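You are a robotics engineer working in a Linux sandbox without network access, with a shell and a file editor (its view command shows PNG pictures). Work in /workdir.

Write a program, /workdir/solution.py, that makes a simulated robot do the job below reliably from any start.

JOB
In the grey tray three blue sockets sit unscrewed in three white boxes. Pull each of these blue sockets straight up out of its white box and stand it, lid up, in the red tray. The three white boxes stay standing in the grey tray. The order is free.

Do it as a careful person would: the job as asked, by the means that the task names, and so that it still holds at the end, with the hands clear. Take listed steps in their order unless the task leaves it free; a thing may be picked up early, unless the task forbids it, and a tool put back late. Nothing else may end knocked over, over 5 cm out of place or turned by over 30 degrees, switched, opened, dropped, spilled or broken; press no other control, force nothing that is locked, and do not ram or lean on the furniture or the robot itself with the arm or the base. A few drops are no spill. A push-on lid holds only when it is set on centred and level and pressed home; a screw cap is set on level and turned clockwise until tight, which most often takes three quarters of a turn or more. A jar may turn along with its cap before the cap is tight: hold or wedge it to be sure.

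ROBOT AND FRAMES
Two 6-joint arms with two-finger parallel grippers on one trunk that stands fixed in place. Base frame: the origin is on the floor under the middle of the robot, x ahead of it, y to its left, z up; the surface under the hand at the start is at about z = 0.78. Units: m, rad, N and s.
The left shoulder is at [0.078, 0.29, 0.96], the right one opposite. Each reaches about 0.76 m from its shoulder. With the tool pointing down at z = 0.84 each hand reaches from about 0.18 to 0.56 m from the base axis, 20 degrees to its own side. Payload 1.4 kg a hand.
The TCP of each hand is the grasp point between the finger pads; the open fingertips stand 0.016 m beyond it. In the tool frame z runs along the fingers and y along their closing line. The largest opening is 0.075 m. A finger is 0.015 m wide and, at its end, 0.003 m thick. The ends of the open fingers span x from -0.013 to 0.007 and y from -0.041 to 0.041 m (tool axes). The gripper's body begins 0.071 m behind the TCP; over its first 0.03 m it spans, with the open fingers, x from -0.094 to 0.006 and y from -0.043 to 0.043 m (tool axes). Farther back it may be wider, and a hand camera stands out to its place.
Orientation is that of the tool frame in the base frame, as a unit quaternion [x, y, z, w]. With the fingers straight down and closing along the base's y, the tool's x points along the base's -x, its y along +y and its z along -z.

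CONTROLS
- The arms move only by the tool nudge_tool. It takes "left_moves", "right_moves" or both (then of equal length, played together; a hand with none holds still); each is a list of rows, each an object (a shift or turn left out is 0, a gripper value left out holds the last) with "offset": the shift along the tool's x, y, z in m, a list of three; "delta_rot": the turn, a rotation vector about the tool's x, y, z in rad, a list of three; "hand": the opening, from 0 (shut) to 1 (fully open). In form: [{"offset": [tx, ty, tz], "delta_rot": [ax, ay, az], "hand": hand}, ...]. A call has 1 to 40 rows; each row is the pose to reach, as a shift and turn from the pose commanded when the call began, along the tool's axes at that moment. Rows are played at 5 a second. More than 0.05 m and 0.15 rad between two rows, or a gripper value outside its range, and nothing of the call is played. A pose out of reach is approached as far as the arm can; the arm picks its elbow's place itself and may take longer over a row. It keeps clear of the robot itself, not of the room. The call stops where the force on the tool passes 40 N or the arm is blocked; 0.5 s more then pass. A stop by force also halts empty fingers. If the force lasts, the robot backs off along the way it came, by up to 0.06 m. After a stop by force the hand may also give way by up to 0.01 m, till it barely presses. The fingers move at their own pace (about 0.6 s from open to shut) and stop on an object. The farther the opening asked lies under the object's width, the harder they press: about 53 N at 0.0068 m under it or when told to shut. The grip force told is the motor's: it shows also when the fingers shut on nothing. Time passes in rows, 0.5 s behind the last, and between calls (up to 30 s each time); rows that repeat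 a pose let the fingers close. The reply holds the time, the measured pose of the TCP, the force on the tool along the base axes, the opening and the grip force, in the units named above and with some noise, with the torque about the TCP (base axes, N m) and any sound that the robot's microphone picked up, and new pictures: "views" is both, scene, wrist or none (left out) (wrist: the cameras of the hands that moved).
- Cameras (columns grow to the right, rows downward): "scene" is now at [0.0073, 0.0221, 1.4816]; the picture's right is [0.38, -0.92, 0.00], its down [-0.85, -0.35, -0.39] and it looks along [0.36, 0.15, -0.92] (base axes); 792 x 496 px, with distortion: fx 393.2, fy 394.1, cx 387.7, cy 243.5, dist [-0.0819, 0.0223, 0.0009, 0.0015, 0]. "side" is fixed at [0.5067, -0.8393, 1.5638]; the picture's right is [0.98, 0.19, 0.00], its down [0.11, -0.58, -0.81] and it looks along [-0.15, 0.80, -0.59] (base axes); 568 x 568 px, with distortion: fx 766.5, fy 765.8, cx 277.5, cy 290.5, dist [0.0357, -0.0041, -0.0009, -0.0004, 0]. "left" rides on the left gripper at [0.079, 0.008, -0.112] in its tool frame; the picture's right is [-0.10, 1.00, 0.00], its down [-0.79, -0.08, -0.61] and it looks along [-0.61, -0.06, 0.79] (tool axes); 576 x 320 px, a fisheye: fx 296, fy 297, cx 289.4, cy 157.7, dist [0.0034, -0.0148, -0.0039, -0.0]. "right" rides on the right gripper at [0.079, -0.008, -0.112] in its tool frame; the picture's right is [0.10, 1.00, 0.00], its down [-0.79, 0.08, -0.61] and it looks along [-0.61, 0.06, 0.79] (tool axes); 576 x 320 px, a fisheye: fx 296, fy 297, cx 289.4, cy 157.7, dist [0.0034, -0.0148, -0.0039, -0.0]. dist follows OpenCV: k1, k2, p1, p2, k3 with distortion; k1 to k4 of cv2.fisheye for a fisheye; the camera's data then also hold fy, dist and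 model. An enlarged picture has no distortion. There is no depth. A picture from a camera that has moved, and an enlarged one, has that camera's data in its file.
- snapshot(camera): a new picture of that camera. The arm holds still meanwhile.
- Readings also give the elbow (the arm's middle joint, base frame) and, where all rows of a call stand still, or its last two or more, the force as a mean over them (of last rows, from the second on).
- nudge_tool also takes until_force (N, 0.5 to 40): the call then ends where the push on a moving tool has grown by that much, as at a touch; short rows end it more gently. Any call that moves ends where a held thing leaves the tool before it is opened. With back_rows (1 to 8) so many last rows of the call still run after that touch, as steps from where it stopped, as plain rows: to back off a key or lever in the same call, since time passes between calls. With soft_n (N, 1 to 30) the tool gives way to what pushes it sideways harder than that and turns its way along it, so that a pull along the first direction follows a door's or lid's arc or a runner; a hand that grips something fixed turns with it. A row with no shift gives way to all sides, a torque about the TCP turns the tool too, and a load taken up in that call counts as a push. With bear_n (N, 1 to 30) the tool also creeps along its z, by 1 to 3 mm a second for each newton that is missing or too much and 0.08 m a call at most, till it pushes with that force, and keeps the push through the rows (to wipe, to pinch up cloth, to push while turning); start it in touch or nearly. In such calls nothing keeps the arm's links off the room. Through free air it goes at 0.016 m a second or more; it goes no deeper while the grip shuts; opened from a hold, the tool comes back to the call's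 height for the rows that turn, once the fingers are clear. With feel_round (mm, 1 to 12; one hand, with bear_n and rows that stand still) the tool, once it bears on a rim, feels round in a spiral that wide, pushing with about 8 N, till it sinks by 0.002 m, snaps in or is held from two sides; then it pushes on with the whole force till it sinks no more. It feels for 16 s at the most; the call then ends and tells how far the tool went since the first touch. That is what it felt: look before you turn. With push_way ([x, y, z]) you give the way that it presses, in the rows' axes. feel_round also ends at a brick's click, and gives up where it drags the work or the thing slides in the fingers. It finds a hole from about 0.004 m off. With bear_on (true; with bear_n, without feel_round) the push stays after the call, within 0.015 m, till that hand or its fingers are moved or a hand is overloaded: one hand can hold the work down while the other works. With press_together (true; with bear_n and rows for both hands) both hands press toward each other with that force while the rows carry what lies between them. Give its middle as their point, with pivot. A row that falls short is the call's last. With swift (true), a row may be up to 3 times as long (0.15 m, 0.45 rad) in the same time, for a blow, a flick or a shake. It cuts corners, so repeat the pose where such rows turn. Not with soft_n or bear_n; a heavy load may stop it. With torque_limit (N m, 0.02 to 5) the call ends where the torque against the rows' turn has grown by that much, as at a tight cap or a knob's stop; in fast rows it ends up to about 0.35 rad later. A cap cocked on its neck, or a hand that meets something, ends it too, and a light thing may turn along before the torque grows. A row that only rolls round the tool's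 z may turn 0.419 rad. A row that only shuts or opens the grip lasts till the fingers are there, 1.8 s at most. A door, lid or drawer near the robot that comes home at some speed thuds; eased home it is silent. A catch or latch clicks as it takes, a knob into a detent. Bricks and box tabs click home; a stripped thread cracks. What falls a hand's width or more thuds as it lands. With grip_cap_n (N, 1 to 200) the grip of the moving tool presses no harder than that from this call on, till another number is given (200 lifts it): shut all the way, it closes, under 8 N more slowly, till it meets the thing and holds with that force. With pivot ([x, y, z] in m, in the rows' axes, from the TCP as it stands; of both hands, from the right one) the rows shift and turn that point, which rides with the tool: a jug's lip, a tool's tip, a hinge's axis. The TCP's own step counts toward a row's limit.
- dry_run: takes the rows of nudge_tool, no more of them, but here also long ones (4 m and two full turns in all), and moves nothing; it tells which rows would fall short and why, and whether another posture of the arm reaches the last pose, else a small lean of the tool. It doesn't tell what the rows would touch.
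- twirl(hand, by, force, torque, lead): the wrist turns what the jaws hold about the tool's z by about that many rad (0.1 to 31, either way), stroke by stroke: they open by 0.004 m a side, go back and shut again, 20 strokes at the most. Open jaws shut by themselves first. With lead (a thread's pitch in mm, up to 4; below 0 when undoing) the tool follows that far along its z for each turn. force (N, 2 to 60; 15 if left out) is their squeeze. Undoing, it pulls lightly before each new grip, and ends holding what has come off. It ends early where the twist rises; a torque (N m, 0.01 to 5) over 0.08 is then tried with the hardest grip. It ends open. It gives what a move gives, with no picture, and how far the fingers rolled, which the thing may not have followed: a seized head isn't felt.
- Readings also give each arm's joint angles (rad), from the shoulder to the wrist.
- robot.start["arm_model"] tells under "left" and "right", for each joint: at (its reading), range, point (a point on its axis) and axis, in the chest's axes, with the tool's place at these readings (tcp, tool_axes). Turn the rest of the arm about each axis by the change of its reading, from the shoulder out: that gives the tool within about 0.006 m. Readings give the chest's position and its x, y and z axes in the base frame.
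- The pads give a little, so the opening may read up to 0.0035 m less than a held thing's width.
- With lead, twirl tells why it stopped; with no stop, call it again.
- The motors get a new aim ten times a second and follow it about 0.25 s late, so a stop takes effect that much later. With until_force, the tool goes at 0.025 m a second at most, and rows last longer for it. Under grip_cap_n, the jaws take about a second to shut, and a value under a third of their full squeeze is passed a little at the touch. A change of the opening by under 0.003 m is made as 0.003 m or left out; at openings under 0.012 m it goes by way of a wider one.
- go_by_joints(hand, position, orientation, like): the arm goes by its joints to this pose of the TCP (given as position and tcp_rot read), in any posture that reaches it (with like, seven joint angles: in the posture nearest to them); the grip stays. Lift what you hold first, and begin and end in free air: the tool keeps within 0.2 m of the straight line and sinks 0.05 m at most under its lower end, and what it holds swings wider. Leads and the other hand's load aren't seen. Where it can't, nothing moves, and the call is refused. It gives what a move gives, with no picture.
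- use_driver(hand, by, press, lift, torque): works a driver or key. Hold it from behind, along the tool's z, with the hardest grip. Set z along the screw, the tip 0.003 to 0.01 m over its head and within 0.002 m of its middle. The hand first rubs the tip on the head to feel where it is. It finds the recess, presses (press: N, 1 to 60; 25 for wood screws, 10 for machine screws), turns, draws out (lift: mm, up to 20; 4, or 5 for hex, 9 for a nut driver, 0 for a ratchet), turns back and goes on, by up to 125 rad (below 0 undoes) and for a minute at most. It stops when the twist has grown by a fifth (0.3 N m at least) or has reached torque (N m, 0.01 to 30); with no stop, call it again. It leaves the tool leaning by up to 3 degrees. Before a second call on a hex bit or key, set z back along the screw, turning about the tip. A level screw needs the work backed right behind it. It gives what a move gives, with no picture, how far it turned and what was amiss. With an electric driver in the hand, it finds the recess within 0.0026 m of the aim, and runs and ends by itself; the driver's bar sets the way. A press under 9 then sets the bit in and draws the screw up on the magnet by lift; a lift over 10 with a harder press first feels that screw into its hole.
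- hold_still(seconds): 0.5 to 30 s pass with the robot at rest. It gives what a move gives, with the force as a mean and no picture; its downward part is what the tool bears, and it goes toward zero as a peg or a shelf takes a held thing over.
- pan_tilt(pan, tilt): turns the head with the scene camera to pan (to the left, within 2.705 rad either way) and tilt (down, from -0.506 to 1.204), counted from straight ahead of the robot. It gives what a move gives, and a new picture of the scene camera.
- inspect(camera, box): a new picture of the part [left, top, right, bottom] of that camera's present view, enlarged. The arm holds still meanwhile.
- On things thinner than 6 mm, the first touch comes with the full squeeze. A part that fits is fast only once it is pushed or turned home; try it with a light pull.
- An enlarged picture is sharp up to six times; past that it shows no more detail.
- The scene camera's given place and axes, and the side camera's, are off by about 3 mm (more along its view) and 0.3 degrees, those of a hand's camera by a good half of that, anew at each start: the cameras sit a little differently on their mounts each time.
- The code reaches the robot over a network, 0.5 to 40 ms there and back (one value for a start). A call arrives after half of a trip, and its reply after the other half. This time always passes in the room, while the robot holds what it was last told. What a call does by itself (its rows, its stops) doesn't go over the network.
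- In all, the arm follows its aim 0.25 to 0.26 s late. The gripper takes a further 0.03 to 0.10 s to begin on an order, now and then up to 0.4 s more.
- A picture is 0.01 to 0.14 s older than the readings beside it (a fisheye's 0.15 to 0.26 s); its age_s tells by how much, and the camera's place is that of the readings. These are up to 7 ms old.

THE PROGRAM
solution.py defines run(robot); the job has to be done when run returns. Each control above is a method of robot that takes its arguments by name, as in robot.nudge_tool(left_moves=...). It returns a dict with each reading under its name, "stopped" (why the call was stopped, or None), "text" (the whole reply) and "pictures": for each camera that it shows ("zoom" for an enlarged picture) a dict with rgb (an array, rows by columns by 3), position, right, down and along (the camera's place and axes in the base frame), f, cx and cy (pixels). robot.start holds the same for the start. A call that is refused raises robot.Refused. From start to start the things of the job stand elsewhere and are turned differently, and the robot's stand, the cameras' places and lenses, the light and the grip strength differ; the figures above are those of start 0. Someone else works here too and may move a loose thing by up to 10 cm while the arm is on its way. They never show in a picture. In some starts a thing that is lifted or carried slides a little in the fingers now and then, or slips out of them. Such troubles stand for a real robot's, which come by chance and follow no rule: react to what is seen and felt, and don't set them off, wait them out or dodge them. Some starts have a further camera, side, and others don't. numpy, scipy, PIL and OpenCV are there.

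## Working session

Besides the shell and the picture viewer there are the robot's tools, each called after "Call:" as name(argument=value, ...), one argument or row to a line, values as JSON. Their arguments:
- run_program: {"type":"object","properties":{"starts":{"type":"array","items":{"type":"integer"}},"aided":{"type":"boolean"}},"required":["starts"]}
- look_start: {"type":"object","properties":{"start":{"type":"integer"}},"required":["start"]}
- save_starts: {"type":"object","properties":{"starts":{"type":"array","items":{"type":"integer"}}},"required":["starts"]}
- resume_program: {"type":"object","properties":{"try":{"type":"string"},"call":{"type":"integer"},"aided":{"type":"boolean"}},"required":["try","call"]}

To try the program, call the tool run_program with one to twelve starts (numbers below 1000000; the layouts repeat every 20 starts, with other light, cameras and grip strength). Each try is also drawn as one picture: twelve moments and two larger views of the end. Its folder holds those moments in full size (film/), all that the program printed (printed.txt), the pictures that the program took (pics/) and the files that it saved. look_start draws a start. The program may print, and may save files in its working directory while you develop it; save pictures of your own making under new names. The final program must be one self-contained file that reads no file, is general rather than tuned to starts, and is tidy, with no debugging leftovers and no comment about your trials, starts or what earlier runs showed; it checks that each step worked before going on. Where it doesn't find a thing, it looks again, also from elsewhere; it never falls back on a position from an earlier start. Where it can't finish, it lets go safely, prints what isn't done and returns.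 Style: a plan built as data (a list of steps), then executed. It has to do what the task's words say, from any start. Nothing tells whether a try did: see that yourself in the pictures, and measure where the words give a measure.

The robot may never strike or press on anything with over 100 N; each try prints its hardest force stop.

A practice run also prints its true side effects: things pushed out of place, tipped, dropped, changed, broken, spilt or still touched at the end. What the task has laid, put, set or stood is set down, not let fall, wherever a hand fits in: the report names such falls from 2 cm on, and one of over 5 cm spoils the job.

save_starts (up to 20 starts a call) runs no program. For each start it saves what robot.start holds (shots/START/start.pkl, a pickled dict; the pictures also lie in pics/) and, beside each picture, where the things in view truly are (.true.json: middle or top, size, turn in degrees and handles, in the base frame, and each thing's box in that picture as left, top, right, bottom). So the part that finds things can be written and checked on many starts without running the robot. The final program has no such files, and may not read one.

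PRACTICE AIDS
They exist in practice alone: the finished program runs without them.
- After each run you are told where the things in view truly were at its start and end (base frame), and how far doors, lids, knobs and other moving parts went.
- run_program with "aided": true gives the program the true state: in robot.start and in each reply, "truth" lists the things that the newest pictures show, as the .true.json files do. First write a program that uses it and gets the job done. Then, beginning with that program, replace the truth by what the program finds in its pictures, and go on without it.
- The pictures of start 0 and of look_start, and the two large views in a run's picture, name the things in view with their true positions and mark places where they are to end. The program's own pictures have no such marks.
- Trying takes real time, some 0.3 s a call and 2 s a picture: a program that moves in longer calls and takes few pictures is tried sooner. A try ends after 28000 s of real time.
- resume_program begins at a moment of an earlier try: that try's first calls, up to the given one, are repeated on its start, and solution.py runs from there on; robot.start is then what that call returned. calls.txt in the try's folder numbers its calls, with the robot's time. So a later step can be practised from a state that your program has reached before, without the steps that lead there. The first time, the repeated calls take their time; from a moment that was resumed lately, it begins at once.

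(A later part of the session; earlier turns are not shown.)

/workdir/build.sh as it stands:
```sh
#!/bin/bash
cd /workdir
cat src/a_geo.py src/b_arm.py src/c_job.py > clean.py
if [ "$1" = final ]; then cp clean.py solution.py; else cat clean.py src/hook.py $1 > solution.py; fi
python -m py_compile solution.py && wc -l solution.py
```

```bash
cd /workdir && cat src/c_job.py
```

```text
# ---------------------------------------------------------------- choosing grips and places

PAD = np.array([1, 0, 11]) * MM     # the point between the pads that lies on the lid's axis
TIP_HEIGHT = 6.6 * MM               # fingertips over the flange's underside: clear of its top
LID_WIDTH = 43 * MM
CARRY_Z = BOXED_Z + FOOT + 17 * MM  # a carried socket's foot passes over the empty boxes
CORNERS = np.array([(20, 20), (20, -20), (-20, 20), (-20, -20)])


def grip_on(yaw, tilt):
    """The tool's pose, in a socket's frame, with the pads on the sides of the lid."""
    turned = tool_pose((0, 0, 0), yaw, tilt)
    pad, tip = apply(turned, [PAD, TIP])
    return tool_pose((-pad[0], -pad[1], TIP_HEIGHT - tip[2]), yaw, tilt)


def heading_of(tool):
    """The level direction in which a tool tilts, square to its fingers' closing line."""
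    return np.arctan2(-tool[0, 1], tool[1, 1])


def drawn_back(tool, height):
    """The tool's pose after going back along the fingers until it is so much higher."""
    return tool @ pose((0, 0, height / tool[2, 2]))


def aligned(place, like, period):
    """A symmetric thing's pose, turned by whole periods to be nearest to another."""
    turn = yaw_of(inverse(place) @ like)
    return place @ upright((0, 0, 0), turn - wrap(turn, period))


def outside_by(points, half_x, half_y, radius):
    """The signed distance of points from a rounded rectangle."""
    over = np.abs(points) - (half_x - radius, half_y - radius)
    return np.linalg.norm(np.maximum(over, 0), axis=-1) + np.minimum(over.max(axis=-1), 0) - radius


def flange_gaps(places):
    """The gaps (mm) from the flanges' corners to the tray's wall and to the other sockets.

    Each place is x, y (mm) and yaw in the tray's frame.
    """
    turns = [np.array([[np.cos(yaw), np.sin(yaw)], [-np.sin(yaw), np.cos(yaw)]]) for yaw in places[:, 2]]
    corners = [CORNERS @ turn + place[:2] for place, turn in zip(places, turns)]
    gaps = [[-outside_by(points, 76.6, 51.6, 9.6) - 5] for points in corners]
    for first, second in itertools.permutations(range(len(places)), 2):
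        local = (corners[first] - places[second, :2]) @ turns[second].T
        between = np.min([outside_by(local, *size) for size in ((25, 25, 5), (26.7, 11, 1), (11, 26.7, 1))],
                         axis=0) - 5
        gaps[first].append(between)
        gaps[second].append(between)
    return [np.concatenate(group) for group in gaps]


def arrangements(tray, standing):
    """Ways to fit the missing sockets between those in the tray: (least gap, their poses).

    Three only fit with room to spare as two in the corners of one long side and one,
    turned, in the middle of the other; that pattern is adapted to what stands there.
    """
    fixed = np.reshape([[*place[:2, 3] / MM, yaw_of(place)]
                        for place in (inverse(tray) @ socket for socket in standing)], (-1, 3))
    scale = np.array([1, 1, 0.04])

    def gaps(free):
        return np.concatenate(flange_gaps(np.vstack([fixed, free.reshape(-1, 3) * scale]))[len(fixed):])

    found = []
    for side, turn in itertools.product((1, -1), (35, 55)):
        pattern = np.array([(-48.5, 23.3 * side, 0), (48.5, 23.3 * side, 0), (0, -16 * side, turn * DEG)])
        for seed in itertools.combinations(pattern / scale, SOCKETS - len(fixed)):
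            if all(np.linalg.norm(new[:2] - old[:2]) > 30 for new in seed for old in fixed):
                best = minimize(lambda free: np.logaddexp.reduce(-gaps(free) / 0.4), np.ravel(seed),
                                method="SLSQP", options={"maxiter": 30}).x
                found.append((gaps(best).min() * MM,
                              [upright((x * MM, y * MM, STANDING_Z - RIM_Z), yaw)
                               for x, y, yaw in best.reshape(-1, 3) * scale]))
    return found


def room_between(tray, standing):
    """The gap that is left all round when the missing sockets are added."""
    return max((room for room, _ in arrangements(tray, standing)), default=-1)


def next_slots(tray, standing):
    """The roomiest poses, in the tray's frame, for the next socket: far corners first."""
    found = arrangements(tray, standing)
    enough = max([room - 0.4 * MM for room, _ in found] + [0])
    slots = [slot for room, places in found if room > enough for slot in places]
    slots = [slot for slot in slots if abs(slot[0, 3]) > 30 * MM] or slots
    farthest = max(((tray @ slot)[0, 3] for slot in slots), default=0)
    return [slot for slot in slots if (tray @ slot)[0, 3] > farthest - 2 * MM]


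def slack_of(arm, goals):
    """The least slack of the arm's joints over some tool poses."""
    angles, least = arm.zero, np.inf
    for goal in goals:
        angles = arm.solve(goal, angles)
        if angles is None:
            return -1.0
        least = min(least, arm.slack(angles))
    return least


def slot_options(arm, held, tray, slots):
    """The slots, by quarter turns, that a socket held so can reach: (cost, slot, tool pose)."""
    options = []
    for slot, quarter in itertools.product(slots, range(4)):
        slot = slot @ upright((0, 0, 0), quarter * np.pi / 2)
        tool = tray @ slot @ inverse(held)
        heading = heading_of(tool)
        if abs(heading) < 80 * DEG:
            slack = slack_of(arm, [tool, raised(tool, 0.06)])
            if slack > 0.2:
                options.append((abs(heading + arm.sign * 20 * DEG) / 4 - min(slack, 0.6), slot, tool))
    return sorted(options, key=lambda option: option[0])


@dataclass
class Job:
    """One socket's way into the tray. The steps fill it in as they go."""
    socket: np.ndarray
    arm: Arm = None
    grip: np.ndarray = None     # the tool in the socket's frame
    held: np.ndarray = None     # the socket in the tool's frame
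    tray: np.ndarray = None     # the red tray, as the hand camera has it
    slot: np.ndarray = None     # the socket's place in the tray's frame
    setbacks: int = 0

    @property
    def carried(self):
        """The socket's pose while it is held."""
        return self.arm.place @ self.held

    def tool_for(self, socket):
        return socket @ inverse(self.held)

    def over_slot(self, height):
        return self.tool_for(self.tray @ raised(self.slot, height))


def choose_grip(arms, socket, others, tray, slots):
    """The arm and the grip that reach both the socket and a slot with ease and little tilt."""
    options = []
    for arm, flip, yaw in itertools.product(arms, (0, 180), (0, 15, -15, 30, -30)):
        if abs(wrap(yaw_of(socket) + (flip + yaw) * DEG + arm.sign * 20 * DEG)) > 85 * DEG:
            continue
        for tilt in range(16, 54, 3):
            grip = grip_on((flip + yaw) * DEG, tilt * DEG)
            tool = socket @ grip
            slack = slack_of(arm, [tool, drawn_back(tool, 0.045), raised(tool, 0.055)])
            if slack > 0.2:
                fingers = apply(tool, [(0, sign * 42 * MM, 0) for sign in (1, -1)])
                crowded = any(np.linalg.norm(fingers - other[:3, 3], axis=1).min() < 42 * MM
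                              for other in others)
                effort = (tilt + 0.4 * abs(yaw)) * DEG + crowded - min(slack, 0.4)
                options += [(effort + cost / 3, arm, grip, end)
                            for cost, _, end in slot_options(arm, inverse(grip), tray, slots)]
            if slack > 0.4:
                break
    for _, arm, grip, end in sorted(options, key=lambda option: option[0]):
        if arm.clears_body(end):
            return arm, grip
    raise Trouble("no arm reaches both this socket and the red tray")


# ---------------------------------------------------------------- the work

# Head pan, head tilt and how far aside the hands wait, for the first and for further looks.
VIEWPOINTS = [(0.0, 1.0, 0.33), (0.25, 0.9, 0.42), (-0.25, 1.1, 0.42)]
ASKEW = 7 * DEG
ATTEMPTS = 10


class Work:
    """What is known about the table, and the steps that a plan is made of."""

    def __init__(self, robot):
        self.robot = robot
        self.arms = [Arm(robot, side) for side in ("left", "right")]
        self.tray = None
        self.waiting, self.standing = [], []
        self.in_hand = None         # the job whose socket is off the ground
        self.overview = None        # the head's latest picture with both hands out of the way
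        self.tried = []             # where the sockets stood that a hand went for

    # looking with the head

    def head_zoom(self, wide, point, radius):
        half = min(wide.focal * radius / np.linalg.norm(point - wide.eye), wide.size[1] // 2)
        reply = self.robot.inspect(camera="scene", box=wide.box_round(point, half))
        return View(reply["pictures"]["zoom"], wide.gains)

    def find_tray(self, wide):
        """Find the red tray; returns the enlarged view of it."""
        rough = locate_tray(wide)
        if rough.support < 0.3:
            return None
        view = self.head_zoom(wide, rough.place[:3, 3], 0.14)
        fine = fit_outline(TRAY, view, rough.place, doubt_of(10, 10, 1, 5), 5 * MM)
        if fine.support < 0.35:
            return None
        tray = settled(view, fine.place, RIM_Z)
        self.tray = tray if self.tray is None else aligned(tray, self.tray, np.pi)
        return view

    def in_tray(self, place):
        return outside_by((inverse(self.tray) @ place)[:2, 3], 0.07, 0.045, 0) < 0

    def socket_at(self, view, spot):
        """The socket at a blue spot: in a box, on its foot or leaning on something."""
        fit, leaning = (locate_socket(view, spot, lean) for lean in (1.5, 20))
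        if lean_of(leaning.place) > ASKEW and leaning.support > max(1.15 * fit.support, 0.6):
            return leaning
        place = settled(view, fit.place, STANDING_Z)
        if not self.in_tray(place) and fit.place[2, 3] > (STANDING_Z + BOXED_Z) / 2 - 2 * MM:
            place = settled(view, fit.place, BOXED_Z)
        return Fit(place, fit.support)

    def find_sockets(self, wide, views):
        """The sockets that are in the arms' range and in no hand."""
        def in_range(view):
            return [spot for spot in blue_spots(view, BOXED_Z) if 0.15 < spot[0] < 0.75 and abs(spot[1]) < 0.42]

        def unseen(spots):
            return [spot for spot in spots if not any(view.shows(spot, 70) for view in views)]

        spots = in_range(wide)
        for spot in spots:
            if unseen([spot]):
                group = [other for other in unseen(spots) if np.linalg.norm(other - spot) < 0.17]
                views.append(self.head_zoom(wide, np.mean(group, axis=0), 0.17))
        fits = [self.socket_at(view, spot) for view in views for spot in in_range(view) if view.shows(spot, 60)]
        found = []
        for fit in sorted(fits, key=lambda fit: -fit.support):
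            lifted = self.in_hand and apart(fit.place, self.in_hand.carried) < 0.07
            if fit.support > 0.55 and not lifted and all(apart(fit.place, other) > 0.03 for other in found):
                found.append(fit.place)
        return found[:SOCKETS - bool(self.in_hand)]

    def sort_sockets(self, sockets):
        """A socket is done if it stands in the red tray and leaves room for the rest."""
        standing = [place for place in sockets if self.in_tray(place) and lean_of(place) < ASKEW]
        while 0 < len(standing) < SOCKETS and room_between(self.tray, standing) < 0.6 * MM:
            standing = max(map(list, itertools.combinations(standing, len(standing) - 1)),
                           key=lambda rest: room_between(self.tray, rest))
        self.standing = standing
        self.waiting = [place for place in sockets if not any(place is other for other in standing)]

    def survey(self):
        """Look over the table, from elsewhere too if the tray or a socket is missing."""
        best = None
        for pan, tilt, side_y in VIEWPOINTS:
            for arm in self.arms:
                if not (self.in_hand and self.in_hand.arm is arm):
                    arm.park(side_y)
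                    if not arm.calibrated and arm.opening > FULL_OPENING - MM:
                        arm.calibrate()
            picture = self.robot.pan_tilt(pan=pan, tilt=tilt)["pictures"]["scene"]
            wide = View(picture, white_balance(picture))
            self.overview = self.overview if self.in_hand else wide
            view = self.find_tray(wide)
            if view:
                sockets = self.find_sockets(wide, [view])
                if best is None or len(sockets) > len(best[1]):
                    best = self.tray, sockets
                if len(sockets) + bool(self.in_hand) == SOCKETS:
                    break
        if best is None:
            raise Trouble("the red tray is not to be seen")
        self.tray = best[0]
        self.sort_sockets(best[1])

    # looking with a hand

    def see_socket(self, arm, guess, doubt, reach, others=()):
        """Fit a socket in an enlarged picture of the hand camera.

        It is taken to be as guessed unless another pose fits clearly better.
        """
        view = arm.zoom(guess[:3, 3], 45 * MM + reach)
        guesses = [guess, guess @ upright((0, 0, 0), np.pi)]
        fit = best_fit(SOCKET, view, guesses, doubt, reach, others)
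        close = best_fit(SOCKET, view, guesses, doubt_of(0.2, 0.2, 0.1, 0.1), 0, others)
        if close.support > 0.93 * fit.support:
            fit = close
        if fit.support < 0.3:
            raise Trouble("the hand camera does not show the socket where it should be")
        return aligned(fit.place, guess, np.pi)

    def neighbours(self, job):
        """The sockets in the red tray, where the hand camera has the tray."""
        shift = np.eye(4) if job.tray is None else job.tray @ inverse(self.tray)
        return [shift @ place for place in self.standing]

    def see_held(self, job):
        """Check that the socket is still in the fingers, and how it sits there."""
        if not job.arm.holding:
            raise Trouble("the socket has left the fingers")
        seen = self.see_socket(job.arm, job.carried, doubt_of(5, 5, 10, 10), 5 * MM, self.neighbours(job))
        job.held = inverse(job.arm.place) @ seen

    def see_tray(self, job, doubt, reach):
        steps = (0, -reach, reach) if reach > 5 * MM else (0,)
        guesses = [job.tray @ pose((x, y, 0)) for x in steps for y in steps]
        fit = best_fit(TRAY, job.arm.snapshot(), guesses, doubt, reach)
        if fit.support < 0.18:
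            raise Trouble("the hand camera does not show the red tray where it should be")
        return fit.place

    # steps

    def approach(self, job):
        """Choose hand and grip, go over the socket and find it with the hand camera."""
        if not self.waiting:
            raise Trouble("a socket is not to be seen")
        job.socket = min(self.waiting, key=lambda place: apart(place, job.socket))
        self.tried.append(job.socket)
        self.waiting = [place for place in self.waiting if place is not job.socket]
        setting = self.waiting + self.standing, self.tray, next_slots(self.tray, self.standing)
        arm, job.grip = choose_grip(self.arms, job.socket, *setting)
        job.arm = arm
        arm.glide(drawn_back(job.socket @ job.grip, 0.045))
        view = arm.snapshot()
        guesses = [job.socket] + [pose(spot - (0, 0, LID_TOP / 2) - job.socket[:3, 3]) @ job.socket
                                  for spot in blue_spots(view, job.socket[2, 3] + LID_TOP / 2)]
        guesses = [guess for guess in guesses if apart(guess, job.socket) < 0.035]
        rough = best_fit(SOCKET, view, guesses, doubt_of(20, 20, 5, 10), 8 * MM)
        seen = self.see_socket(arm, rough.place, doubt_of(10, 10, 5, 10), 4 * MM)
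        job.socket = aligned(job.socket, seen, np.pi)
        if lean_of(job.socket) > ASKEW:
            job.socket[:3, :3] = seen[:3, :3]
        arm.anchor(seen, job.socket)
        _, job.grip = choose_grip([arm], job.socket, *setting)

    def reach_down(self, job):
        """Bring the open fingers down beside the lid."""
        arm = job.arm
        arm.go(drawn_back(job.socket @ job.grip, 0.03), 0.015)
        if any(apart(place, job.socket) < 0.085 for place in self.waiting + self.standing):
            arm.set_fingers(LID_WIDTH + 15 * MM)
        arm.glide(raised(job.socket @ job.grip, 2 * MM), 0.008)

    def grip(self, job):
        """Centre the fingers on the lid by the hand camera and shut them."""
        arm = job.arm
        for _ in range(4):
            job.socket = self.see_socket(arm, job.socket, doubt_of(5, 5, 3, 5), 5 * MM, self.neighbours(job))
            goal = job.socket @ job.grip
            miss = np.abs(gap(arm.place, goal)[:3]).max()
            if arm.trim(goal, doubt_of(1.3, 1.1, 1, 1.5)) and miss < 4 * MM:
                break
        else:
            raise Trouble("the fingers do not come to the lid")
        job.held = inverse(arm.place) @ job.socket
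        arm.set_fingers(0)
        if abs(arm.opening - LID_WIDTH) > 2 * MM:
            raise Trouble("the fingers did not close on the lid")

    def pull(self, job):
        """Pull the socket straight up and check that its box has stayed behind."""
        arm, start = job.arm, job.arm.place
        shade = shade_under(arm.view, job.socket)
        self.in_hand = job
        arm.go(raised(start, CARRY_Z - job.socket[2, 3]), 0.005)
        self.see_held(job)
        boxed = lean_of(job.socket) < ASKEW and job.socket[2, 3] > BOXED_Z - 8 * MM
        if boxed and shade_under(arm.view, job.carried) > 0.85 * shade:
            arm.go(start, 0.005)
            self.in_hand = None
            raise Trouble("the box came up with the socket")

    def travel(self, job, goal):
        """Carry the socket level to a pose, and higher if a waiting socket is near the way."""
        start = job.carried
        way = [moved(start, share * gap(start, goal)) for share in np.linspace(0, 1, 12)]
        height = max([CARRY_Z] + [place[2, 3] + CARRY_Z - BOXED_Z + LID_TOP for place in self.waiting
                                  if any(apart(place, point) < 0.058 for point in way)])
        if start[2, 3] < height - 5 * MM:
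            job.arm.go(raised(job.arm.place, height - start[2, 3]), 0.008)
        job.arm.go(job.tool_for(raised(goal, height - goal[2, 3])), 0.02)

    def carry(self, job):
        """Carry the socket over the red tray and find the tray with the hand camera."""
        arm = job.arm
        job.tray = self.tray
        options = slot_options(arm, job.held, job.tray, next_slots(job.tray, self.standing))
        job.slot = next((slot for _, slot, tool in options if arm.clears_body(tool)), None)
        if job.slot is None:
            raise Trouble("this grip reaches no free place in the red tray")
        self.travel(job, upright(job.tray[:3, 3] - (0.01, 0, 0), yaw_of(job.tray @ job.slot)))
        arm.anchor(self.see_tray(job, doubt_of(10, 4, 1, 2), 10 * MM), job.tray)
        self.see_held(job)

    def lower(self, job):
        """Bring the socket over its slot and half way down; look at tray and socket again."""
        job.arm.go(job.over_slot(job.carried[2, 3] - STANDING_Z), 0.015)
        job.arm.go(job.over_slot(LID_TOP + 5 * MM), 0.008)
        job.tray = self.see_tray(job, doubt_of(2, 1.5, 0.3, 0.7), 4 * MM)
        self.see_held(job)

    def stand(self, job):
        """Line the flange up just above its neighbours and stand the socket on the floor."""
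        arm = job.arm
        arm.go(job.over_slot(7 * MM), 0.004, doubt_of(1.2, 2.5, 1, 1))
        job.tray = self.see_tray(job, doubt_of(1.5, 1, 0.2, 0.5), 3 * MM)
        arm.trim(job.over_slot(7 * MM), doubt_of(0.8, 2.5, 0.8, 0.7))
        arm.go(job.over_slot(0.3 * MM), 0.003, doubt_of(0.8, 1.5, 1, 0.8))
        if not arm.holding:
            raise Trouble("the socket has left the fingers")

    def release(self, job):
        """Open a little. If the flange has come to rest on something, stand it anew."""
        arm = job.arm
        for retries in (2, 1, 0):
            before = job.carried
            arm.set_fingers(LID_WIDTH + 11 * MM)
            self.in_hand = None
            job.socket = self.see_socket(arm, before, doubt_of(3, 3, 3, 3), 3 * MM, self.neighbours(job))
            axis = (inverse(job.tray) @ job.socket)[:2, 2]
            if np.linalg.norm(axis) < 1.6 * DEG or not retries:
                break
            job.slot = pose((*unit(axis) * 1.2 * MM, 0)) @ job.slot
            self.grip(job)
            self.in_hand = job
            arm.glide(raised(arm.place, 5 * MM), 0.004)
            self.see_held(job)
            self.stand(job)
        self.withdraw(arm)

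    def confirm(self, job):
        """Check from above that the socket stands in the red tray."""
        self.survey()
        if not any(apart(place, self.tray @ job.slot) < 0.02 for place in self.standing):
            raise Trouble("the socket does not stand in its place in the red tray")

    # getting out of trouble

    def withdraw(self, arm):
        """Let go, rise clear of the lids and open fully."""
        if arm.opening < LID_WIDTH + 9 * MM:
            arm.set_fingers(LID_WIDTH + 11 * MM)
        path = arm.line(raised(arm.place, 0.045), 0.008) or arm.line(drawn_back(arm.place, 0.045), 0.008)
        if path:
            arm.follow(path)
        arm.set_fingers(FULL_OPENING)

    def free_spot(self, job):
        """A pose for the held socket on bare table at its arm's side, well off the red tray."""
        spots = [upright((x, job.arm.sign * y, TABLE_Z + FOOT), -heading_of(job.grip))
                 for x in (0.38, 0.42, 0.46) for y in (0.26, 0.3, 0.34)]
        return min(spots, key=lambda spot: clutter_at(self.overview, spot[:3, 3] - (0, 0, FOOT))
                   + 500 * max(0.25 - apart(spot, self.tray), 0))

    def back_off(self, for_good=False):
        """Clear the head's view. A held socket is kept at first, then stood on the table."""
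        job = self.in_hand
        if job and job.arm.holding:
            job.setbacks += 1
            spot = self.free_spot(job)
            self.travel(job, spot)
            if job.arm.holding and (for_good or job.setbacks > 1):
                job.arm.glide(job.tool_for(raised(spot, -3 * MM)), 0.005)
                self.in_hand = None
        if job and not job.arm.holding:
            self.in_hand = None
        for arm in self.arms:
            if arm.parked_at is None and not (self.in_hand and self.in_hand.arm is arm):
                self.withdraw(arm)
                arm.park(VIEWPOINTS[0][2])


def make_plan(work):
    """The steps that are left: a held socket first, then those in the way, then the nearest."""
    fetch = (work.approach, work.reach_down, work.grip, work.pull)
    place = (work.carry, work.lower, work.stand, work.release, work.confirm)

    def turn(socket):
        return sum(apart(socket, other) < 0.01 for other in work.tried) // 2, not work.in_tray(socket), socket[0, 3]

    plan = [(step, work.in_hand) for step in place] if work.in_hand else []
    for job in map(Job, sorted(work.waiting, key=turn)):
        plan += [(step, job) for step in fetch + place]
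    return plan


def run(robot):
    work = Work(robot)
    for _ in range(ATTEMPTS):
        try:
            work.back_off()
            work.survey()
            plan = make_plan(work)
            for step, job in plan:
                step(job)
            if not plan or len(work.standing) == SOCKETS:
                break
        except (Trouble, robot.Refused) as trouble:
            print(f"Looking again: {trouble}.")
    try:
        work.back_off(for_good=True)
    except (Trouble, robot.Refused) as trouble:
        print(f"The hands could not be cleared: {trouble}.")
    missing = SOCKETS - len(work.standing)
    print(f"Not done: {missing} of the {SOCKETS} sockets do not stand in the red tray." if missing
          else f"Done: the {SOCKETS} sockets stand in the red tray.")
```

```bash
cd /workdir && ./build.sh final && cat src/hook.py src/x2.py
```

```text
1154 solution.py


# ======== development hooks
import pickle, time as _t, sys, traceback
_TR=[]; _CALLS=[]
def _p(*a): _TR.append(' '.join(str(x) for x in a))
def _g(d): return np.r_[d[:3]*1000,d[3:]/DEG].round(1).tolist()
class _Rec:
    def __init__(s,r): s.r=r; s.start=r.start; s.Refused=r.Refused
    def __getattr__(s,n):
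        def f(**k):
            try: o=getattr(s.r,n)(**k)
            except s.Refused as e: _p('REFUSED',n,e); _CALLS.append((n,k,str(e))); raise
            _CALLS.append((n,k,o))
            pass
            ex={a:b for a,b in o.items() if not a.startswith(('left_','right_','chest','head')) and a not in('time','text','pictures','truth','stopped','arm_model','taken') and 'joints allow' not in a and 'times; it' not in a}
            if ex or o.get('stopped'): _p('   !!',len(_CALLS),n,o.get('stopped'),ex)
            return o
        return f
def _wrap(cls,name,after=None,before=None):
    o=getattr(cls,name)
    def f(s,*a,**k):
        n=len(_CALLS)
        if before: before(s,*a)
        r=o(s,*a,**k)
        if after: after(s,r,len(_CALLS)-n,*a)
        return r
    f.__name__=name
    setattr(cls,name,f)
_wrap(Arm,'glide',lambda s,r,n,g,*a:_p('  glide',len(_CALLS),s.side[0],_g(gap(s.place,g))))
_wrap(Arm,'trim',lambda s,r,n,g,*a:n and _p('  trim x',n,_g(gap(s.place,g))))
_wrap(Arm,'set_fingers',lambda s,r,n,o:_p('  fingers',round(o,3),s.opening,s.grip_force,'fr',(s.friction.T*1000).round(0).tolist()))
_wrap(Arm,'calibrate',lambda s,r,n:_p('  calibrate',s.side,s.calibrated,(s.mount[:3,3]*1000).round(1)))
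_wrap(Arm,'anchor',lambda s,r,n,seen,known:_p('  anchor',_g(gap(known,seen)),'E',_g(gap(np.eye(4),s.error))))
_SUP=[0]
_fo=fit_outline
def fit_outline(*a):
    r=_fo(*a); _SUP.append(round(r.support,2)); return r
_wrap(Work,'see_socket',lambda s,r,n,arm,g,*a:_p('  see_socket',len(_CALLS),_SUP[-4:],_g(gap(g,r)),'tip',(apply(inverse(r)@arm.place,TIP)*1000).round(1)))
_wrap(Work,'see_tray',lambda s,r,n,job,*a:_p('  see_tray',len(_CALLS),_SUP[-1],_g(gap(job.tray,r))))
def _xy(P): return [round(P[0,3]*1000,1),round(P[1,3]*1000,1),round(P[2,3]*1000),round(yaw_of(P)/DEG,1)]+([f'lean{lean_of(P)/DEG:.0f}'] if lean_of(P)>.01 else [])
_su=shade_under
def shade_under(*a):
    r=_su(*a); _p('  shade',round(r)); return r
_wrap(Work,'survey',lambda s,r,n:_p('survey tray',s.tray is not None and _xy(s.tray),'waiting',[_xy(p) for p in s.waiting],'standing',[_xy(inverse(s.tray)@p) for p in s.standing]))
_wrap(Work,'back_off',before=lambda s,*a:_p('BACKOFF',len(_CALLS),bool(s.in_hand)))
for _n in('approach','grip','pull','carry','lower','stand','release','confirm'):
    _wrap(Work,_n,before=lambda s,job,_n=_n:_p(_n.upper(),'call',len(_CALLS),(job.arm.side,'tilt',round(180-lean_of(job.grip)/DEG),'yaw',round(yaw_of(job.grip)/DEG)) if _n=='grip' else _xy(job.slot) if _n=='stand' else ''))
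_wrap(Work,'release',lambda s,r,n,job:_p('  MISS',_g(gap(job.tray@job.slot,job.socket))))
_run=run
_print=print
def print(*a): _p('PRINT',*a); _print(*a)
def run(robot):
    t=_t.process_time()
    try: _run(_Rec(robot))
    except Exception: _p(traceback.format_exc()); _print(traceback.format_exc()[-600:])
    finally:
        _p('calls',len(_CALLS),'cpu',round(_t.process_time()-t),'time',[c[2].get('time') for c in _CALLS if isinstance(c[2],dict) and 'time' in c[2]][-1:])
        open('trace.txt','w').write('\n'.join(_TR).replace('np.float64','').replace('(','').replace(')','').replace(',','')+'\n')
        pickle.dump((robot.start,_CALLS),open('log.pkl','wb'))

# ---- injected troubles (development only)
import random
_rnd=random.Random(int(1e4*abs(0)))
_state=dict(step='',n=0,done=False)
def _seed(robot): return int(sum(abs(v) for v in robot.start['pictures']['scene']['position'])*1e6)%9973
_send=Arm.send
def send(s,commands,**more):
    if not _state['done'] and _state['n']==_state['job'] and _state['step']==_state['when'] and len(commands)>5 and s.holding:
        _state['done']=True
        mv=s.moves(commands); rows=mv[s.side+'_moves']; k=int(_state['share']*len(rows))
        for i,r in enumerate(rows):
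            if i>=k: r['hand']=0.68 if i<k+3 else 0
        rows=rows[:k+3]
        _p('INJECT drop',_state,k); r=s.robot.nudge_tool(**{s.side+'_moves':rows}); s.read(r); s.command=commands[len(rows)-1]
        _send(s,[s.command]*4,hand=0)
        raise Trouble('injected slip')
    return _send(s,commands,**more)
Arm.send=send
for _n in('approach','pull','carry','lower','stand'):
    _wrap(Work,_n,before=lambda s,job,_n=_n:_state.update(step=_n,n=_state['n']+(_n=='approach')))
_run0=_run
def _run(robot):
    _rnd.seed(_seed(robot))
    _state.update(job=_rnd.choice([1,1,2,3]),when=_rnd.choice(['pull','carry','carry','carry','lower']),share=_rnd.uniform(0.15,0.8))
    _run0(robot)
```

Call:
run_program(
  starts=[1202,2307,3409,4514,5617,6719],
)

```text
start 1202: the program ran to its end; ended at 173 s after 116 calls; force stops 0; side effects: none; picture: runs/014_start1202/film.png
truly, at the start (base frame, m): lidded socket middle [0.439, 0.094, 0.819], turned -90.0 degrees; red reject tray top [0.318, 0.041, 0.783], turned 94.0 degrees; lidded socket middle [0.516, 0.013, 0.819], turned -90.0 degrees; lidded socket middle [0.516, 0.167, 0.819], turned -90.0 degrees; socket lid middle [0.437, 0.094, 0.836], turned to -0.0 degrees (shut 0.0, open 115.0); red reject tray middle [0.318, 0.041, 0.795], turned 94.0 degrees; socket lid middle [0.514, 0.167, 0.836], turned to -0.0 degrees (shut 0.0, open 115.0); socket box middle [0.438, 0.09, 0.804], turned -90.0 degrees; socket box middle [0.515, 0.165, 0.804], turned -90.0 degrees; grey parts tray middle [0.48, 0.09, 0.787], turned -90.0 degrees; socket lid middle [0.514, 0.013, 0.836], turned to -0.0 degrees (shut 0.0, open 115.0); socket box middle [0.515, 0.015, 0.804], turned -90.0 degrees; cross-head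 screwdriver middle [0.57, 0.434, 0.792], turned -96.0 degrees; gasket carton front flap middle [0.678, 0.373, 0.858], turned to 8.0 degrees (shut -90.0, open 8.0); parts scale tare button middle [0.539, -0.32, 0.799], slid to -0.0 (shut 0.0, open 0.002); gasket carton right flap middle [0.715, 0.301, 0.855], turned to 0.0 degrees (shut -90.0, open 0.0)
truly, at the end (base frame, m): lidded socket middle [0.346, -0.006, 0.801], turned -87.0 degrees; red reject tray top [0.318, 0.041, 0.783], turned 93.0 degrees; lidded socket middle [0.301, 0.039, 0.801], turned -115.0 degrees; lidded socket middle [0.339, 0.09, 0.801], turned -87.0 degrees; socket lid middle [0.337, 0.09, 0.818], turned to -0.0 degrees (shut 0.0, open 115.0); parts scale tare button middle [0.539, -0.32, 0.799], slid to -0.0 (shut 0.0, open 0.002); socket box middle [0.515, 0.165, 0.804], turned -90.0 degrees; cross-head screwdriver middle [0.57, 0.434, 0.792], turned -96.0 degrees; socket lid middle [0.299, 0.04, 0.818], turned to -0.0 degrees (shut 0.0, open 115.0); socket box middle [0.438, 0.091, 0.804], turned -90.0 degrees; red reject tray middle [0.318, 0.041, 0.795], turned 93.0 degrees; socket lid middle [0.344, -0.006, 0.818], turned to -0.0 degrees (shut 0.0, open 115.0); grey parts tray middle [0.48, 0.09, 0.787], turned -90.0 degrees; parts scale middle [0.625, -0.265, 0.789], turned -90.0 degrees; bin for finished sockets middle [0.63, -0.455, 0.842], turned -90.0 degrees; gasket carton front flap middle [0.678, 0.373, 0.858], turned to 8.0 degrees (shut -90.0, open 8.0)
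truly, parts that move: socket lid turns from 0 (shut) to 115 (open) degrees: -0 at the start, -0 to -0 on the way, -0 at the end; socket lid turns from 0 (shut) to 115 (open) degrees: -0 at the start, -0 to -0 on the way, -0 at the end; socket lid turns from 0 (shut) to 115 (open) degrees: -0 at the start, -0 to -0 on the way, -0 at the end; gasket carton front flap turns from -90 (shut) to 8 (open) degrees: 8 at the start, 8 to 8 on the way, 8 at the end; parts scale tare button slides from 0 (shut) to 2 (open) mm: -0 at the start, -0 to -0 on the way, -0 at the end; gasket carton right flap turns from -90 (shut) to 0 (open) degrees: 0 at the start, 0 to 0 on the way, 0 at the end; socket lid turns from 0 (shut) to 115 (open) degrees: -0 at the start, -0 to -0 on the way, -0 at the end; socket lid turns from 0 (shut) to 115 (open) degrees: -0 at the start, -0 to -0 on the way, -0 at the end
Done: the 3 sockets stand in the red tray.

start 2307: the program ran to its end; ended at 175 s after 113 calls; force stops 0; side effects: none; picture: runs/014_start2307/film.png
truly, at the start (base frame, m): lidded socket middle [0.489, 0.044, 0.819], turned -90.0 degrees; red reject tray top [0.328, 0.024, 0.783], turned -88.0 degrees; lidded socket middle [0.566, -0.037, 0.819], turned -90.0 degrees; lidded socket middle [0.566, 0.117, 0.819], turned -90.0 degrees; red reject tray middle [0.328, 0.024, 0.795], turned -88.0 degrees; socket lid middle [0.487, 0.044, 0.836], turned to -0.0 degrees (shut 0.0, open 115.0); socket lid middle [0.564, 0.117, 0.836], turned to -0.0 degrees (shut 0.0, open 115.0); socket box middle [0.488, 0.04, 0.804], turned -90.0 degrees; socket box middle [0.565, 0.115, 0.804], turned -90.0 degrees; grey parts tray middle [0.53, 0.04, 0.787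], turned -90.0 degrees; socket lid middle [0.564, -0.037, 0.836], turned to -0.0 degrees (shut 0.0, open 115.0); socket box middle [0.565, -0.035, 0.804], turned -90.0 degrees; cross-head screwdriver middle [0.62, 0.384, 0.792], turned -96.0 degrees; gasket carton front flap middle [0.728, 0.323, 0.858], turned to 8.0 degrees (shut -90.0, open 8.0); parts scale tare button middle [0.589, -0.37, 0.799], slid to -0.0 (shut 0.0, open 0.002); gasket carton right flap middle [0.765, 0.251, 0.855], turned to 0.0 degrees (shut -90.0, open 0.0)
truly, at the end (base frame, m): lidded socket middle [0.353, -0.024, 0.801], turned -89.0 degrees; red reject tray top [0.327, 0.024, 0.783], turned -88.0 degrees; lidded socket middle [0.35, 0.073, 0.801], turned -89.0 degrees; lidded socket middle [0.31, 0.024, 0.801], turned -118.0 degrees; socket lid middle [0.348, 0.073, 0.818], turned to -0.0 degrees (shut 0.0, open 115.0); socket lid middle [0.309, 0.025, 0.818], turned to -0.0 degrees (shut 0.0, open 115.0); parts scale tare button middle [0.589, -0.37, 0.799], slid to -0.0 (shut 0.0, open 0.002); socket lid middle [0.351, -0.024, 0.818], turned to -0.0 degrees (shut 0.0, open 115.0); red reject tray middle [0.327, 0.024, 0.795], turned -88.0 degrees; cross-head screwdriver middle [0.62, 0.384, 0.792], turned -96.0 degrees; socket box middle [0.565, 0.115, 0.804], turned -90.0 degrees; socket box middle [0.488, 0.04, 0.804], turned -90.0 degrees; grey parts tray middle [0.53, 0.04, 0.787], turned -90.0 degrees; parts scale middle [0.675, -0.315, 0.789], turned -90.0 degrees; socket lid middle [0.651, 0.512, 0.805], turned to -0.0 degrees (shut 0.0, open 115.0); socket box middle [0.565, -0.035, 0.804], turned -90.0 degrees
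truly, parts that move: socket lid turns from 0 (shut) to 115 (open) degrees: -0 at the start, -0 to -0 on the way, -0 at the end; socket lid turns from 0 (shut) to 115 (open) degrees: -0 at the start, -0 to -0 on the way, -0 at the end; socket lid turns from 0 (shut) to 115 (open) degrees: -0 at the start, -0 to -0 on the way, -0 at the end; gasket carton front flap turns from -90 (shut) to 8 (open) degrees: 8 at the start, 8 to 8 on the way, 8 at the end; parts scale tare button slides from 0 (shut) to 2 (open) mm: -0 at the start, -0 to -0 on the way, -0 at the end; gasket carton right flap turns from -90 (shut) to 0 (open) degrees: 0 at the start, 0 to 0 on the way, 0 at the end; socket lid turns from 0 (shut) to 115 (open) degrees: -0 at the start, -0 to -0 on the way, -0 at the end; socket lid turns from 0 (shut) to 115 (open) degrees: -0 at the start, -0 to -0 on the way, -0 at the end
Done: the 3 sockets stand in the red tray.

start 3409: the program ran to its end; ended at 169 s after 108 calls; force stops 0; side effects: none; picture: runs/014_start3409/film.png
truly, at the start (base frame, m): lidded socket middle [0.489, -0.006, 0.819], turned -90.0 degrees; red reject tray top [0.355, 0.03, 0.783], turned -77.0 degrees; lidded socket middle [0.566, -0.087, 0.819], turned -90.0 degrees; lidded socket middle [0.566, 0.067, 0.819], turned -90.0 degrees; red reject tray middle [0.355, 0.03, 0.795], turned -77.0 degrees; socket lid middle [0.487, -0.006, 0.836], turned to -0.0 degrees (shut 0.0, open 115.0); socket box middle [0.488, -0.01, 0.804], turned -90.0 degrees; socket lid middle [0.564, -0.087, 0.836], turned to -0.0 degrees (shut 0.0, open 115.0); socket box middle [0.565, -0.085, 0.804], turned -90.0 degrees; grey parts tray middle [0.53, -0.01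, 0.787], turned -90.0 degrees; socket lid middle [0.564, 0.067, 0.836], turned to -0.0 degrees (shut 0.0, open 115.0); socket box middle [0.565, 0.065, 0.804], turned -90.0 degrees; parts scale tare button middle [0.589, -0.42, 0.799], slid to -0.0 (shut 0.0, open 0.002); cross-head screwdriver middle [0.62, 0.334, 0.792], turned -96.0 degrees
truly, at the end (base frame, m): lidded socket middle [0.388, -0.013, 0.801], turned -76.0 degrees; red reject tray top [0.355, 0.03, 0.783], turned -77.0 degrees; lidded socket middle [0.367, 0.084, 0.801], turned -77.0 degrees; lidded socket middle [0.339, 0.028, 0.801], turned -112.0 degrees; socket lid middle [0.365, 0.083, 0.818], turned to -0.0 degrees (shut 0.0, open 115.0); socket lid middle [0.337, 0.028, 0.818], turned to -0.0 degrees (shut 0.0, open 115.0); red reject tray middle [0.355, 0.03, 0.795], turned -77.0 degrees; socket lid middle [0.386, -0.013, 0.818], turned to -0.0 degrees (shut 0.0, open 115.0); parts scale tare button middle [0.589, -0.42, 0.799], slid to -0.0 (shut 0.0, open 0.002); cross-head screwdriver middle [0.62, 0.334, 0.792], turned -96.0 degrees; socket box middle [0.565, -0.085, 0.804], turned -90.0 degrees; socket box middle [0.488, -0.01, 0.804], turned -90.0 degrees; socket box middle [0.565, 0.065, 0.804], turned -90.0 degrees; socket lid middle [0.651, 0.462, 0.805], turned to -0.0 degrees (shut 0.0, open 115.0); lidded socket middle [0.649, 0.479, 0.805], turned -105.0 degrees; parts scale middle [0.675, -0.365, 0.789], turned -90.0 degrees
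truly, parts that move: socket lid turns from 0 (shut) to 115 (open) degrees: -0 at the start, -0 to -0 on the way, -0 at the end; socket lid turns from 0 (shut) to 115 (open) degrees: -0 at the start, -0 to -0 on the way, -0 at the end; socket lid turns from 0 (shut) to 115 (open) degrees: -0 at the start, -0 to -0 on the way, -0 at the end; parts scale tare button slides from 0 (shut) to 2 (open) mm: -0 at the start, -0 to -0 on the way, -0 at the end; socket lid turns from 0 (shut) to 115 (open) degrees: -0 at the start, -0 to -0 on the way, -0 at the end; gasket carton right flap turns from -90 (shut) to 0 (open) degrees: 0 at the start, 0 to 0 on the way, 0 at the end; gasket carton front flap turns from -90 (shut) to 8 (open) degrees: 8 at the start, 8 to 8 on the way, 8 at the end; socket lid turns from 0 (shut) to 115 (open) degrees: -0 at the start, -0 to -0 on the way, -0 at the end
Done: the 3 sockets stand in the red tray.

start 4514: the program ran to its end; ended at 183 s after 116 calls; force stops 0; side effects: none; picture: runs/014_start4514/film.png
truly, at the start (base frame, m): lidded socket middle [0.539, 0.044, 0.819], turned -90.0 degrees; red reject tray top [0.398, -0.09, 0.783], turned -106.0 degrees; lidded socket middle [0.616, -0.037, 0.819], turned -90.0 degrees; lidded socket middle [0.616, 0.117, 0.819], turned -90.0 degrees; red reject tray middle [0.398, -0.09, 0.795], turned -106.0 degrees; socket lid middle [0.537, 0.044, 0.836], turned to -0.0 degrees (shut 0.0, open 115.0); socket box middle [0.538, 0.04, 0.804], turned -90.0 degrees; socket lid middle [0.614, -0.037, 0.836], turned to -0.0 degrees (shut 0.0, open 115.0); socket lid middle [0.614, 0.117, 0.836], turned to -0.0 degrees (shut 0.0, open 115.0); socket box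 middle [0.615, -0.035, 0.804], turned -90.0 degrees; grey parts tray middle [0.58, 0.04, 0.787], turned -90.0 degrees; socket box middle [0.615, 0.115, 0.804], turned -90.0 degrees; cross-head screwdriver middle [0.67, 0.384, 0.792], turned -96.0 degrees; parts scale tare button middle [0.639, -0.37, 0.799], slid to -0.0 (shut 0.0, open 0.002)
truly, at the end (base frame, m): lidded socket middle [0.434, -0.049, 0.801], turned -106.0 degrees; red reject tray top [0.398, -0.09, 0.783], turned -106.0 degrees; lidded socket middle [0.383, -0.087, 0.801], turned -72.0 degrees; lidded socket middle [0.408, -0.144, 0.801], turned -106.0 degrees; socket lid middle [0.406, -0.143, 0.818], turned to -0.0 degrees (shut 0.0, open 115.0); socket lid middle [0.381, -0.087, 0.818], turned to -0.0 degrees (shut 0.0, open 115.0); red reject tray middle [0.398, -0.09, 0.795], turned -106.0 degrees; socket lid middle [0.432, -0.048, 0.818], turned to -0.0 degrees (shut 0.0, open 115.0); parts scale tare button middle [0.639, -0.37, 0.799], slid to -0.0 (shut 0.0, open 0.002); cross-head screwdriver middle [0.67, 0.384, 0.792], turned -96.0 degrees; socket box middle [0.538, 0.04, 0.804], turned -90.0 degrees; socket box middle [0.615, 0.115, 0.804], turned -90.0 degrees
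truly, parts that move: socket lid turns from 0 (shut) to 115 (open) degrees: -0 at the start, -0 to -0 on the way, -0 at the end; socket lid turns from 0 (shut) to 115 (open) degrees: -0 at the start, -0 to -0 on the way, -0 at the end; socket lid turns from 0 (shut) to 115 (open) degrees: -0 at the start, -0 to -0 on the way, -0 at the end; parts scale tare button slides from 0 (shut) to 2 (open) mm: -0 at the start, -0 to -0 on the way, -0 at the end; gasket carton right flap turns from -90 (shut) to 0 (open) degrees: 0 at the start, 0 to 0 on the way, 0 at the end; gasket carton front flap turns from -90 (shut) to 8 (open) degrees: 8 at the start, 8 to 8 on the way, 8 at the end; socket lid turns from 0 (shut) to 115 (open) degrees: -0 at the start, -0 to -0 on the way, -0 at the end; socket lid turns from 0 (shut) to 115 (open) degrees: -0 at the start, -0 to -0 on the way, -0 at the end
Done: the 3 sockets stand in the red tray.

start 5617: the program ran to its end; ended at 163 s after 107 calls; force stops 0; side effects: none; picture: runs/014_start5617/film.png
truly, at the start (base frame, m): lidded socket middle [0.439, -0.006, 0.819], turned -90.0 degrees; red reject tray top [0.289, 0.085, 0.783], turned -79.0 degrees; lidded socket middle [0.516, -0.087, 0.819], turned -90.0 degrees; lidded socket middle [0.516, 0.067, 0.819], turned -90.0 degrees; red reject tray middle [0.289, 0.085, 0.795], turned -79.0 degrees; socket lid middle [0.437, -0.006, 0.836], turned to -0.0 degrees (shut 0.0, open 115.0); socket box middle [0.438, -0.01, 0.804], turned -90.0 degrees; socket lid middle [0.514, -0.087, 0.836], turned to -0.0 degrees (shut 0.0, open 115.0); socket lid middle [0.514, 0.067, 0.836], turned to -0.0 degrees (shut 0.0, open 115.0); socket box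 middle [0.515, -0.085, 0.804], turned -90.0 degrees; grey parts tray middle [0.48, -0.01, 0.787], turned -90.0 degrees; socket box middle [0.515, 0.065, 0.804], turned -90.0 degrees; cross-head screwdriver middle [0.57, 0.334, 0.792], turned -96.0 degrees; parts scale tare button middle [0.539, -0.42, 0.799], slid to -0.0 (shut 0.0, open 0.002); gasket carton front flap middle [0.678, 0.273, 0.858], turned to 8.0 degrees (shut -90.0, open 8.0); parts scale middle [0.625, -0.365, 0.789], turned -90.0 degrees
truly, at the end (base frame, m): lidded socket middle [0.322, 0.041, 0.801], turned -79.0 degrees; red reject tray top [0.289, 0.085, 0.783], turned -79.0 degrees; lidded socket middle [0.273, 0.079, 0.801], turned -48.0 degrees; lidded socket middle [0.304, 0.137, 0.801], turned -79.0 degrees; socket lid middle [0.302, 0.137, 0.818], turned to -0.0 degrees (shut 0.0, open 115.0); socket lid middle [0.272, 0.078, 0.818], turned to -0.0 degrees (shut 0.0, open 115.0); red reject tray middle [0.289, 0.085, 0.795], turned -79.0 degrees; parts scale tare button middle [0.539, -0.42, 0.799], slid to -0.0 (shut 0.0, open 0.002); cross-head screwdriver middle [0.57, 0.334, 0.792], turned -96.0 degrees; socket lid middle [0.32, 0.041, 0.818], turned to -0.0 degrees (shut 0.0, open 115.0); socket lid middle [0.601, 0.462, 0.805], turned to -0.0 degrees (shut 0.0, open 115.0); lidded socket middle [0.599, 0.479, 0.805], turned -105.0 degrees; socket with one screw standing middle [0.6, 0.495, 0.805], turned -100.0 degrees; socket box middle [0.515, -0.085, 0.804], turned -90.0 degrees; parts scale middle [0.625, -0.365, 0.789], turned -90.0 degrees; socket box middle [0.438, -0.01, 0.804], turned -90.0 degrees
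truly, parts that move: socket lid turns from 0 (shut) to 115 (open) degrees: -0 at the start, -0 to -0 on the way, -0 at the end; socket lid turns from 0 (shut) to 115 (open) degrees: -0 at the start, -0 to -0 on the way, -0 at the end; socket lid turns from 0 (shut) to 115 (open) degrees: -0 at the start, -0 to -0 on the way, -0 at the end; parts scale tare button slides from 0 (shut) to 2 (open) mm: -0 at the start, -0 to -0 on the way, -0 at the end; gasket carton front flap turns from -90 (shut) to 8 (open) degrees: 8 at the start, 8 to 8 on the way, 8 at the end; socket lid turns from 0 (shut) to 115 (open) degrees: -0 at the start, -0 to -0 on the way, -0 at the end; gasket carton right flap turns from -90 (shut) to 0 (open) degrees: 0 at the start, 0 to 0 on the way, 0 at the end; socket lid turns from 0 (shut) to 115 (open) degrees: -0 at the start, -0 to -0 on the way, -0 at the end
Done: the 3 sockets stand in the red tray.

start 6719: the program ran to its end; ended at 181 s after 119 calls; force stops 0; side effects: none; picture: runs/014_start6719/film.png
truly, at the start (base frame, m): lidded socket middle [0.539, -0.006, 0.819], turned -90.0 degrees; red reject tray top [0.403, -0.081, 0.783], turned 110.0 degrees; lidded socket middle [0.616, -0.087, 0.819], turned -90.0 degrees; lidded socket middle [0.616, 0.067, 0.819], turned -90.0 degrees; red reject tray middle [0.403, -0.081, 0.795], turned 110.0 degrees; socket lid middle [0.537, -0.006, 0.836], turned to -0.0 degrees (shut 0.0, open 115.0); socket box middle [0.538, -0.01, 0.804], turned -90.0 degrees; socket lid middle [0.614, 0.067, 0.836], turned to -0.0 degrees (shut 0.0, open 115.0); grey parts tray middle [0.58, -0.01, 0.787], turned -90.0 degrees; socket box middle [0.615, 0.065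, 0.804], turned -90.0 degrees; socket lid middle [0.614, -0.087, 0.836], turned to -0.0 degrees (shut 0.0, open 115.0); socket box middle [0.615, -0.085, 0.804], turned -90.0 degrees; cross-head screwdriver middle [0.67, 0.334, 0.792], turned -96.0 degrees
truly, at the end (base frame, m): lidded socket middle [0.442, -0.118, 0.801], turned -70.0 degrees; red reject tray top [0.402, -0.081, 0.783], turned 110.0 degrees; lidded socket middle [0.387, -0.087, 0.801], turned -98.0 degrees; lidded socket middle [0.408, -0.028, 0.801], turned -70.0 degrees; socket lid middle [0.44, -0.118, 0.818], turned to -0.0 degrees (shut 0.0, open 115.0); socket lid middle [0.385, -0.087, 0.818], turned to -0.0 degrees (shut 0.0, open 115.0); red reject tray middle [0.402, -0.081, 0.795], turned 110.0 degrees; socket lid middle [0.406, -0.029, 0.818], turned to -0.0 degrees (shut 0.0, open 115.0); parts scale tare button middle [0.639, -0.42, 0.799], slid to -0.0 (shut 0.0, open 0.002); cross-head screwdriver middle [0.67, 0.334, 0.792], turned -96.0 degrees; socket box middle [0.538, -0.01, 0.804], turned -90.0 degrees
truly, parts that move: socket lid turns from 0 (shut) to 115 (open) degrees: -0 at the start, -0 to -0 on the way, -0 at the end; socket lid turns from 0 (shut) to 115 (open) degrees: -0 at the start, -0 to -0 on the way, -0 at the end; socket lid turns from 0 (shut) to 115 (open) degrees: -0 at the start, -0 to -0 on the way, -0 at the end; parts scale tare button slides from 0 (shut) to 2 (open) mm: -0 at the start, -0 to -0 on the way, -0 at the end; gasket carton right flap turns from -90 (shut) to 0 (open) degrees: 0 at the start, 0 to 0 on the way, 0 at the end; gasket carton front flap turns from -90 (shut) to 8 (open) degrees: 8 at the start, 8 to 8 on the way,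 8 at the end; socket lid turns from 0 (shut) to 115 (open) degrees: -0 at the start, -0 to -0 on the way, -0 at the end; socket lid turns from 0 (shut) to 115 (open) degrees: -0 at the start, -0 to -0 on the way, -0 at the end
Done: the 3 sockets stand in the red tray.
```

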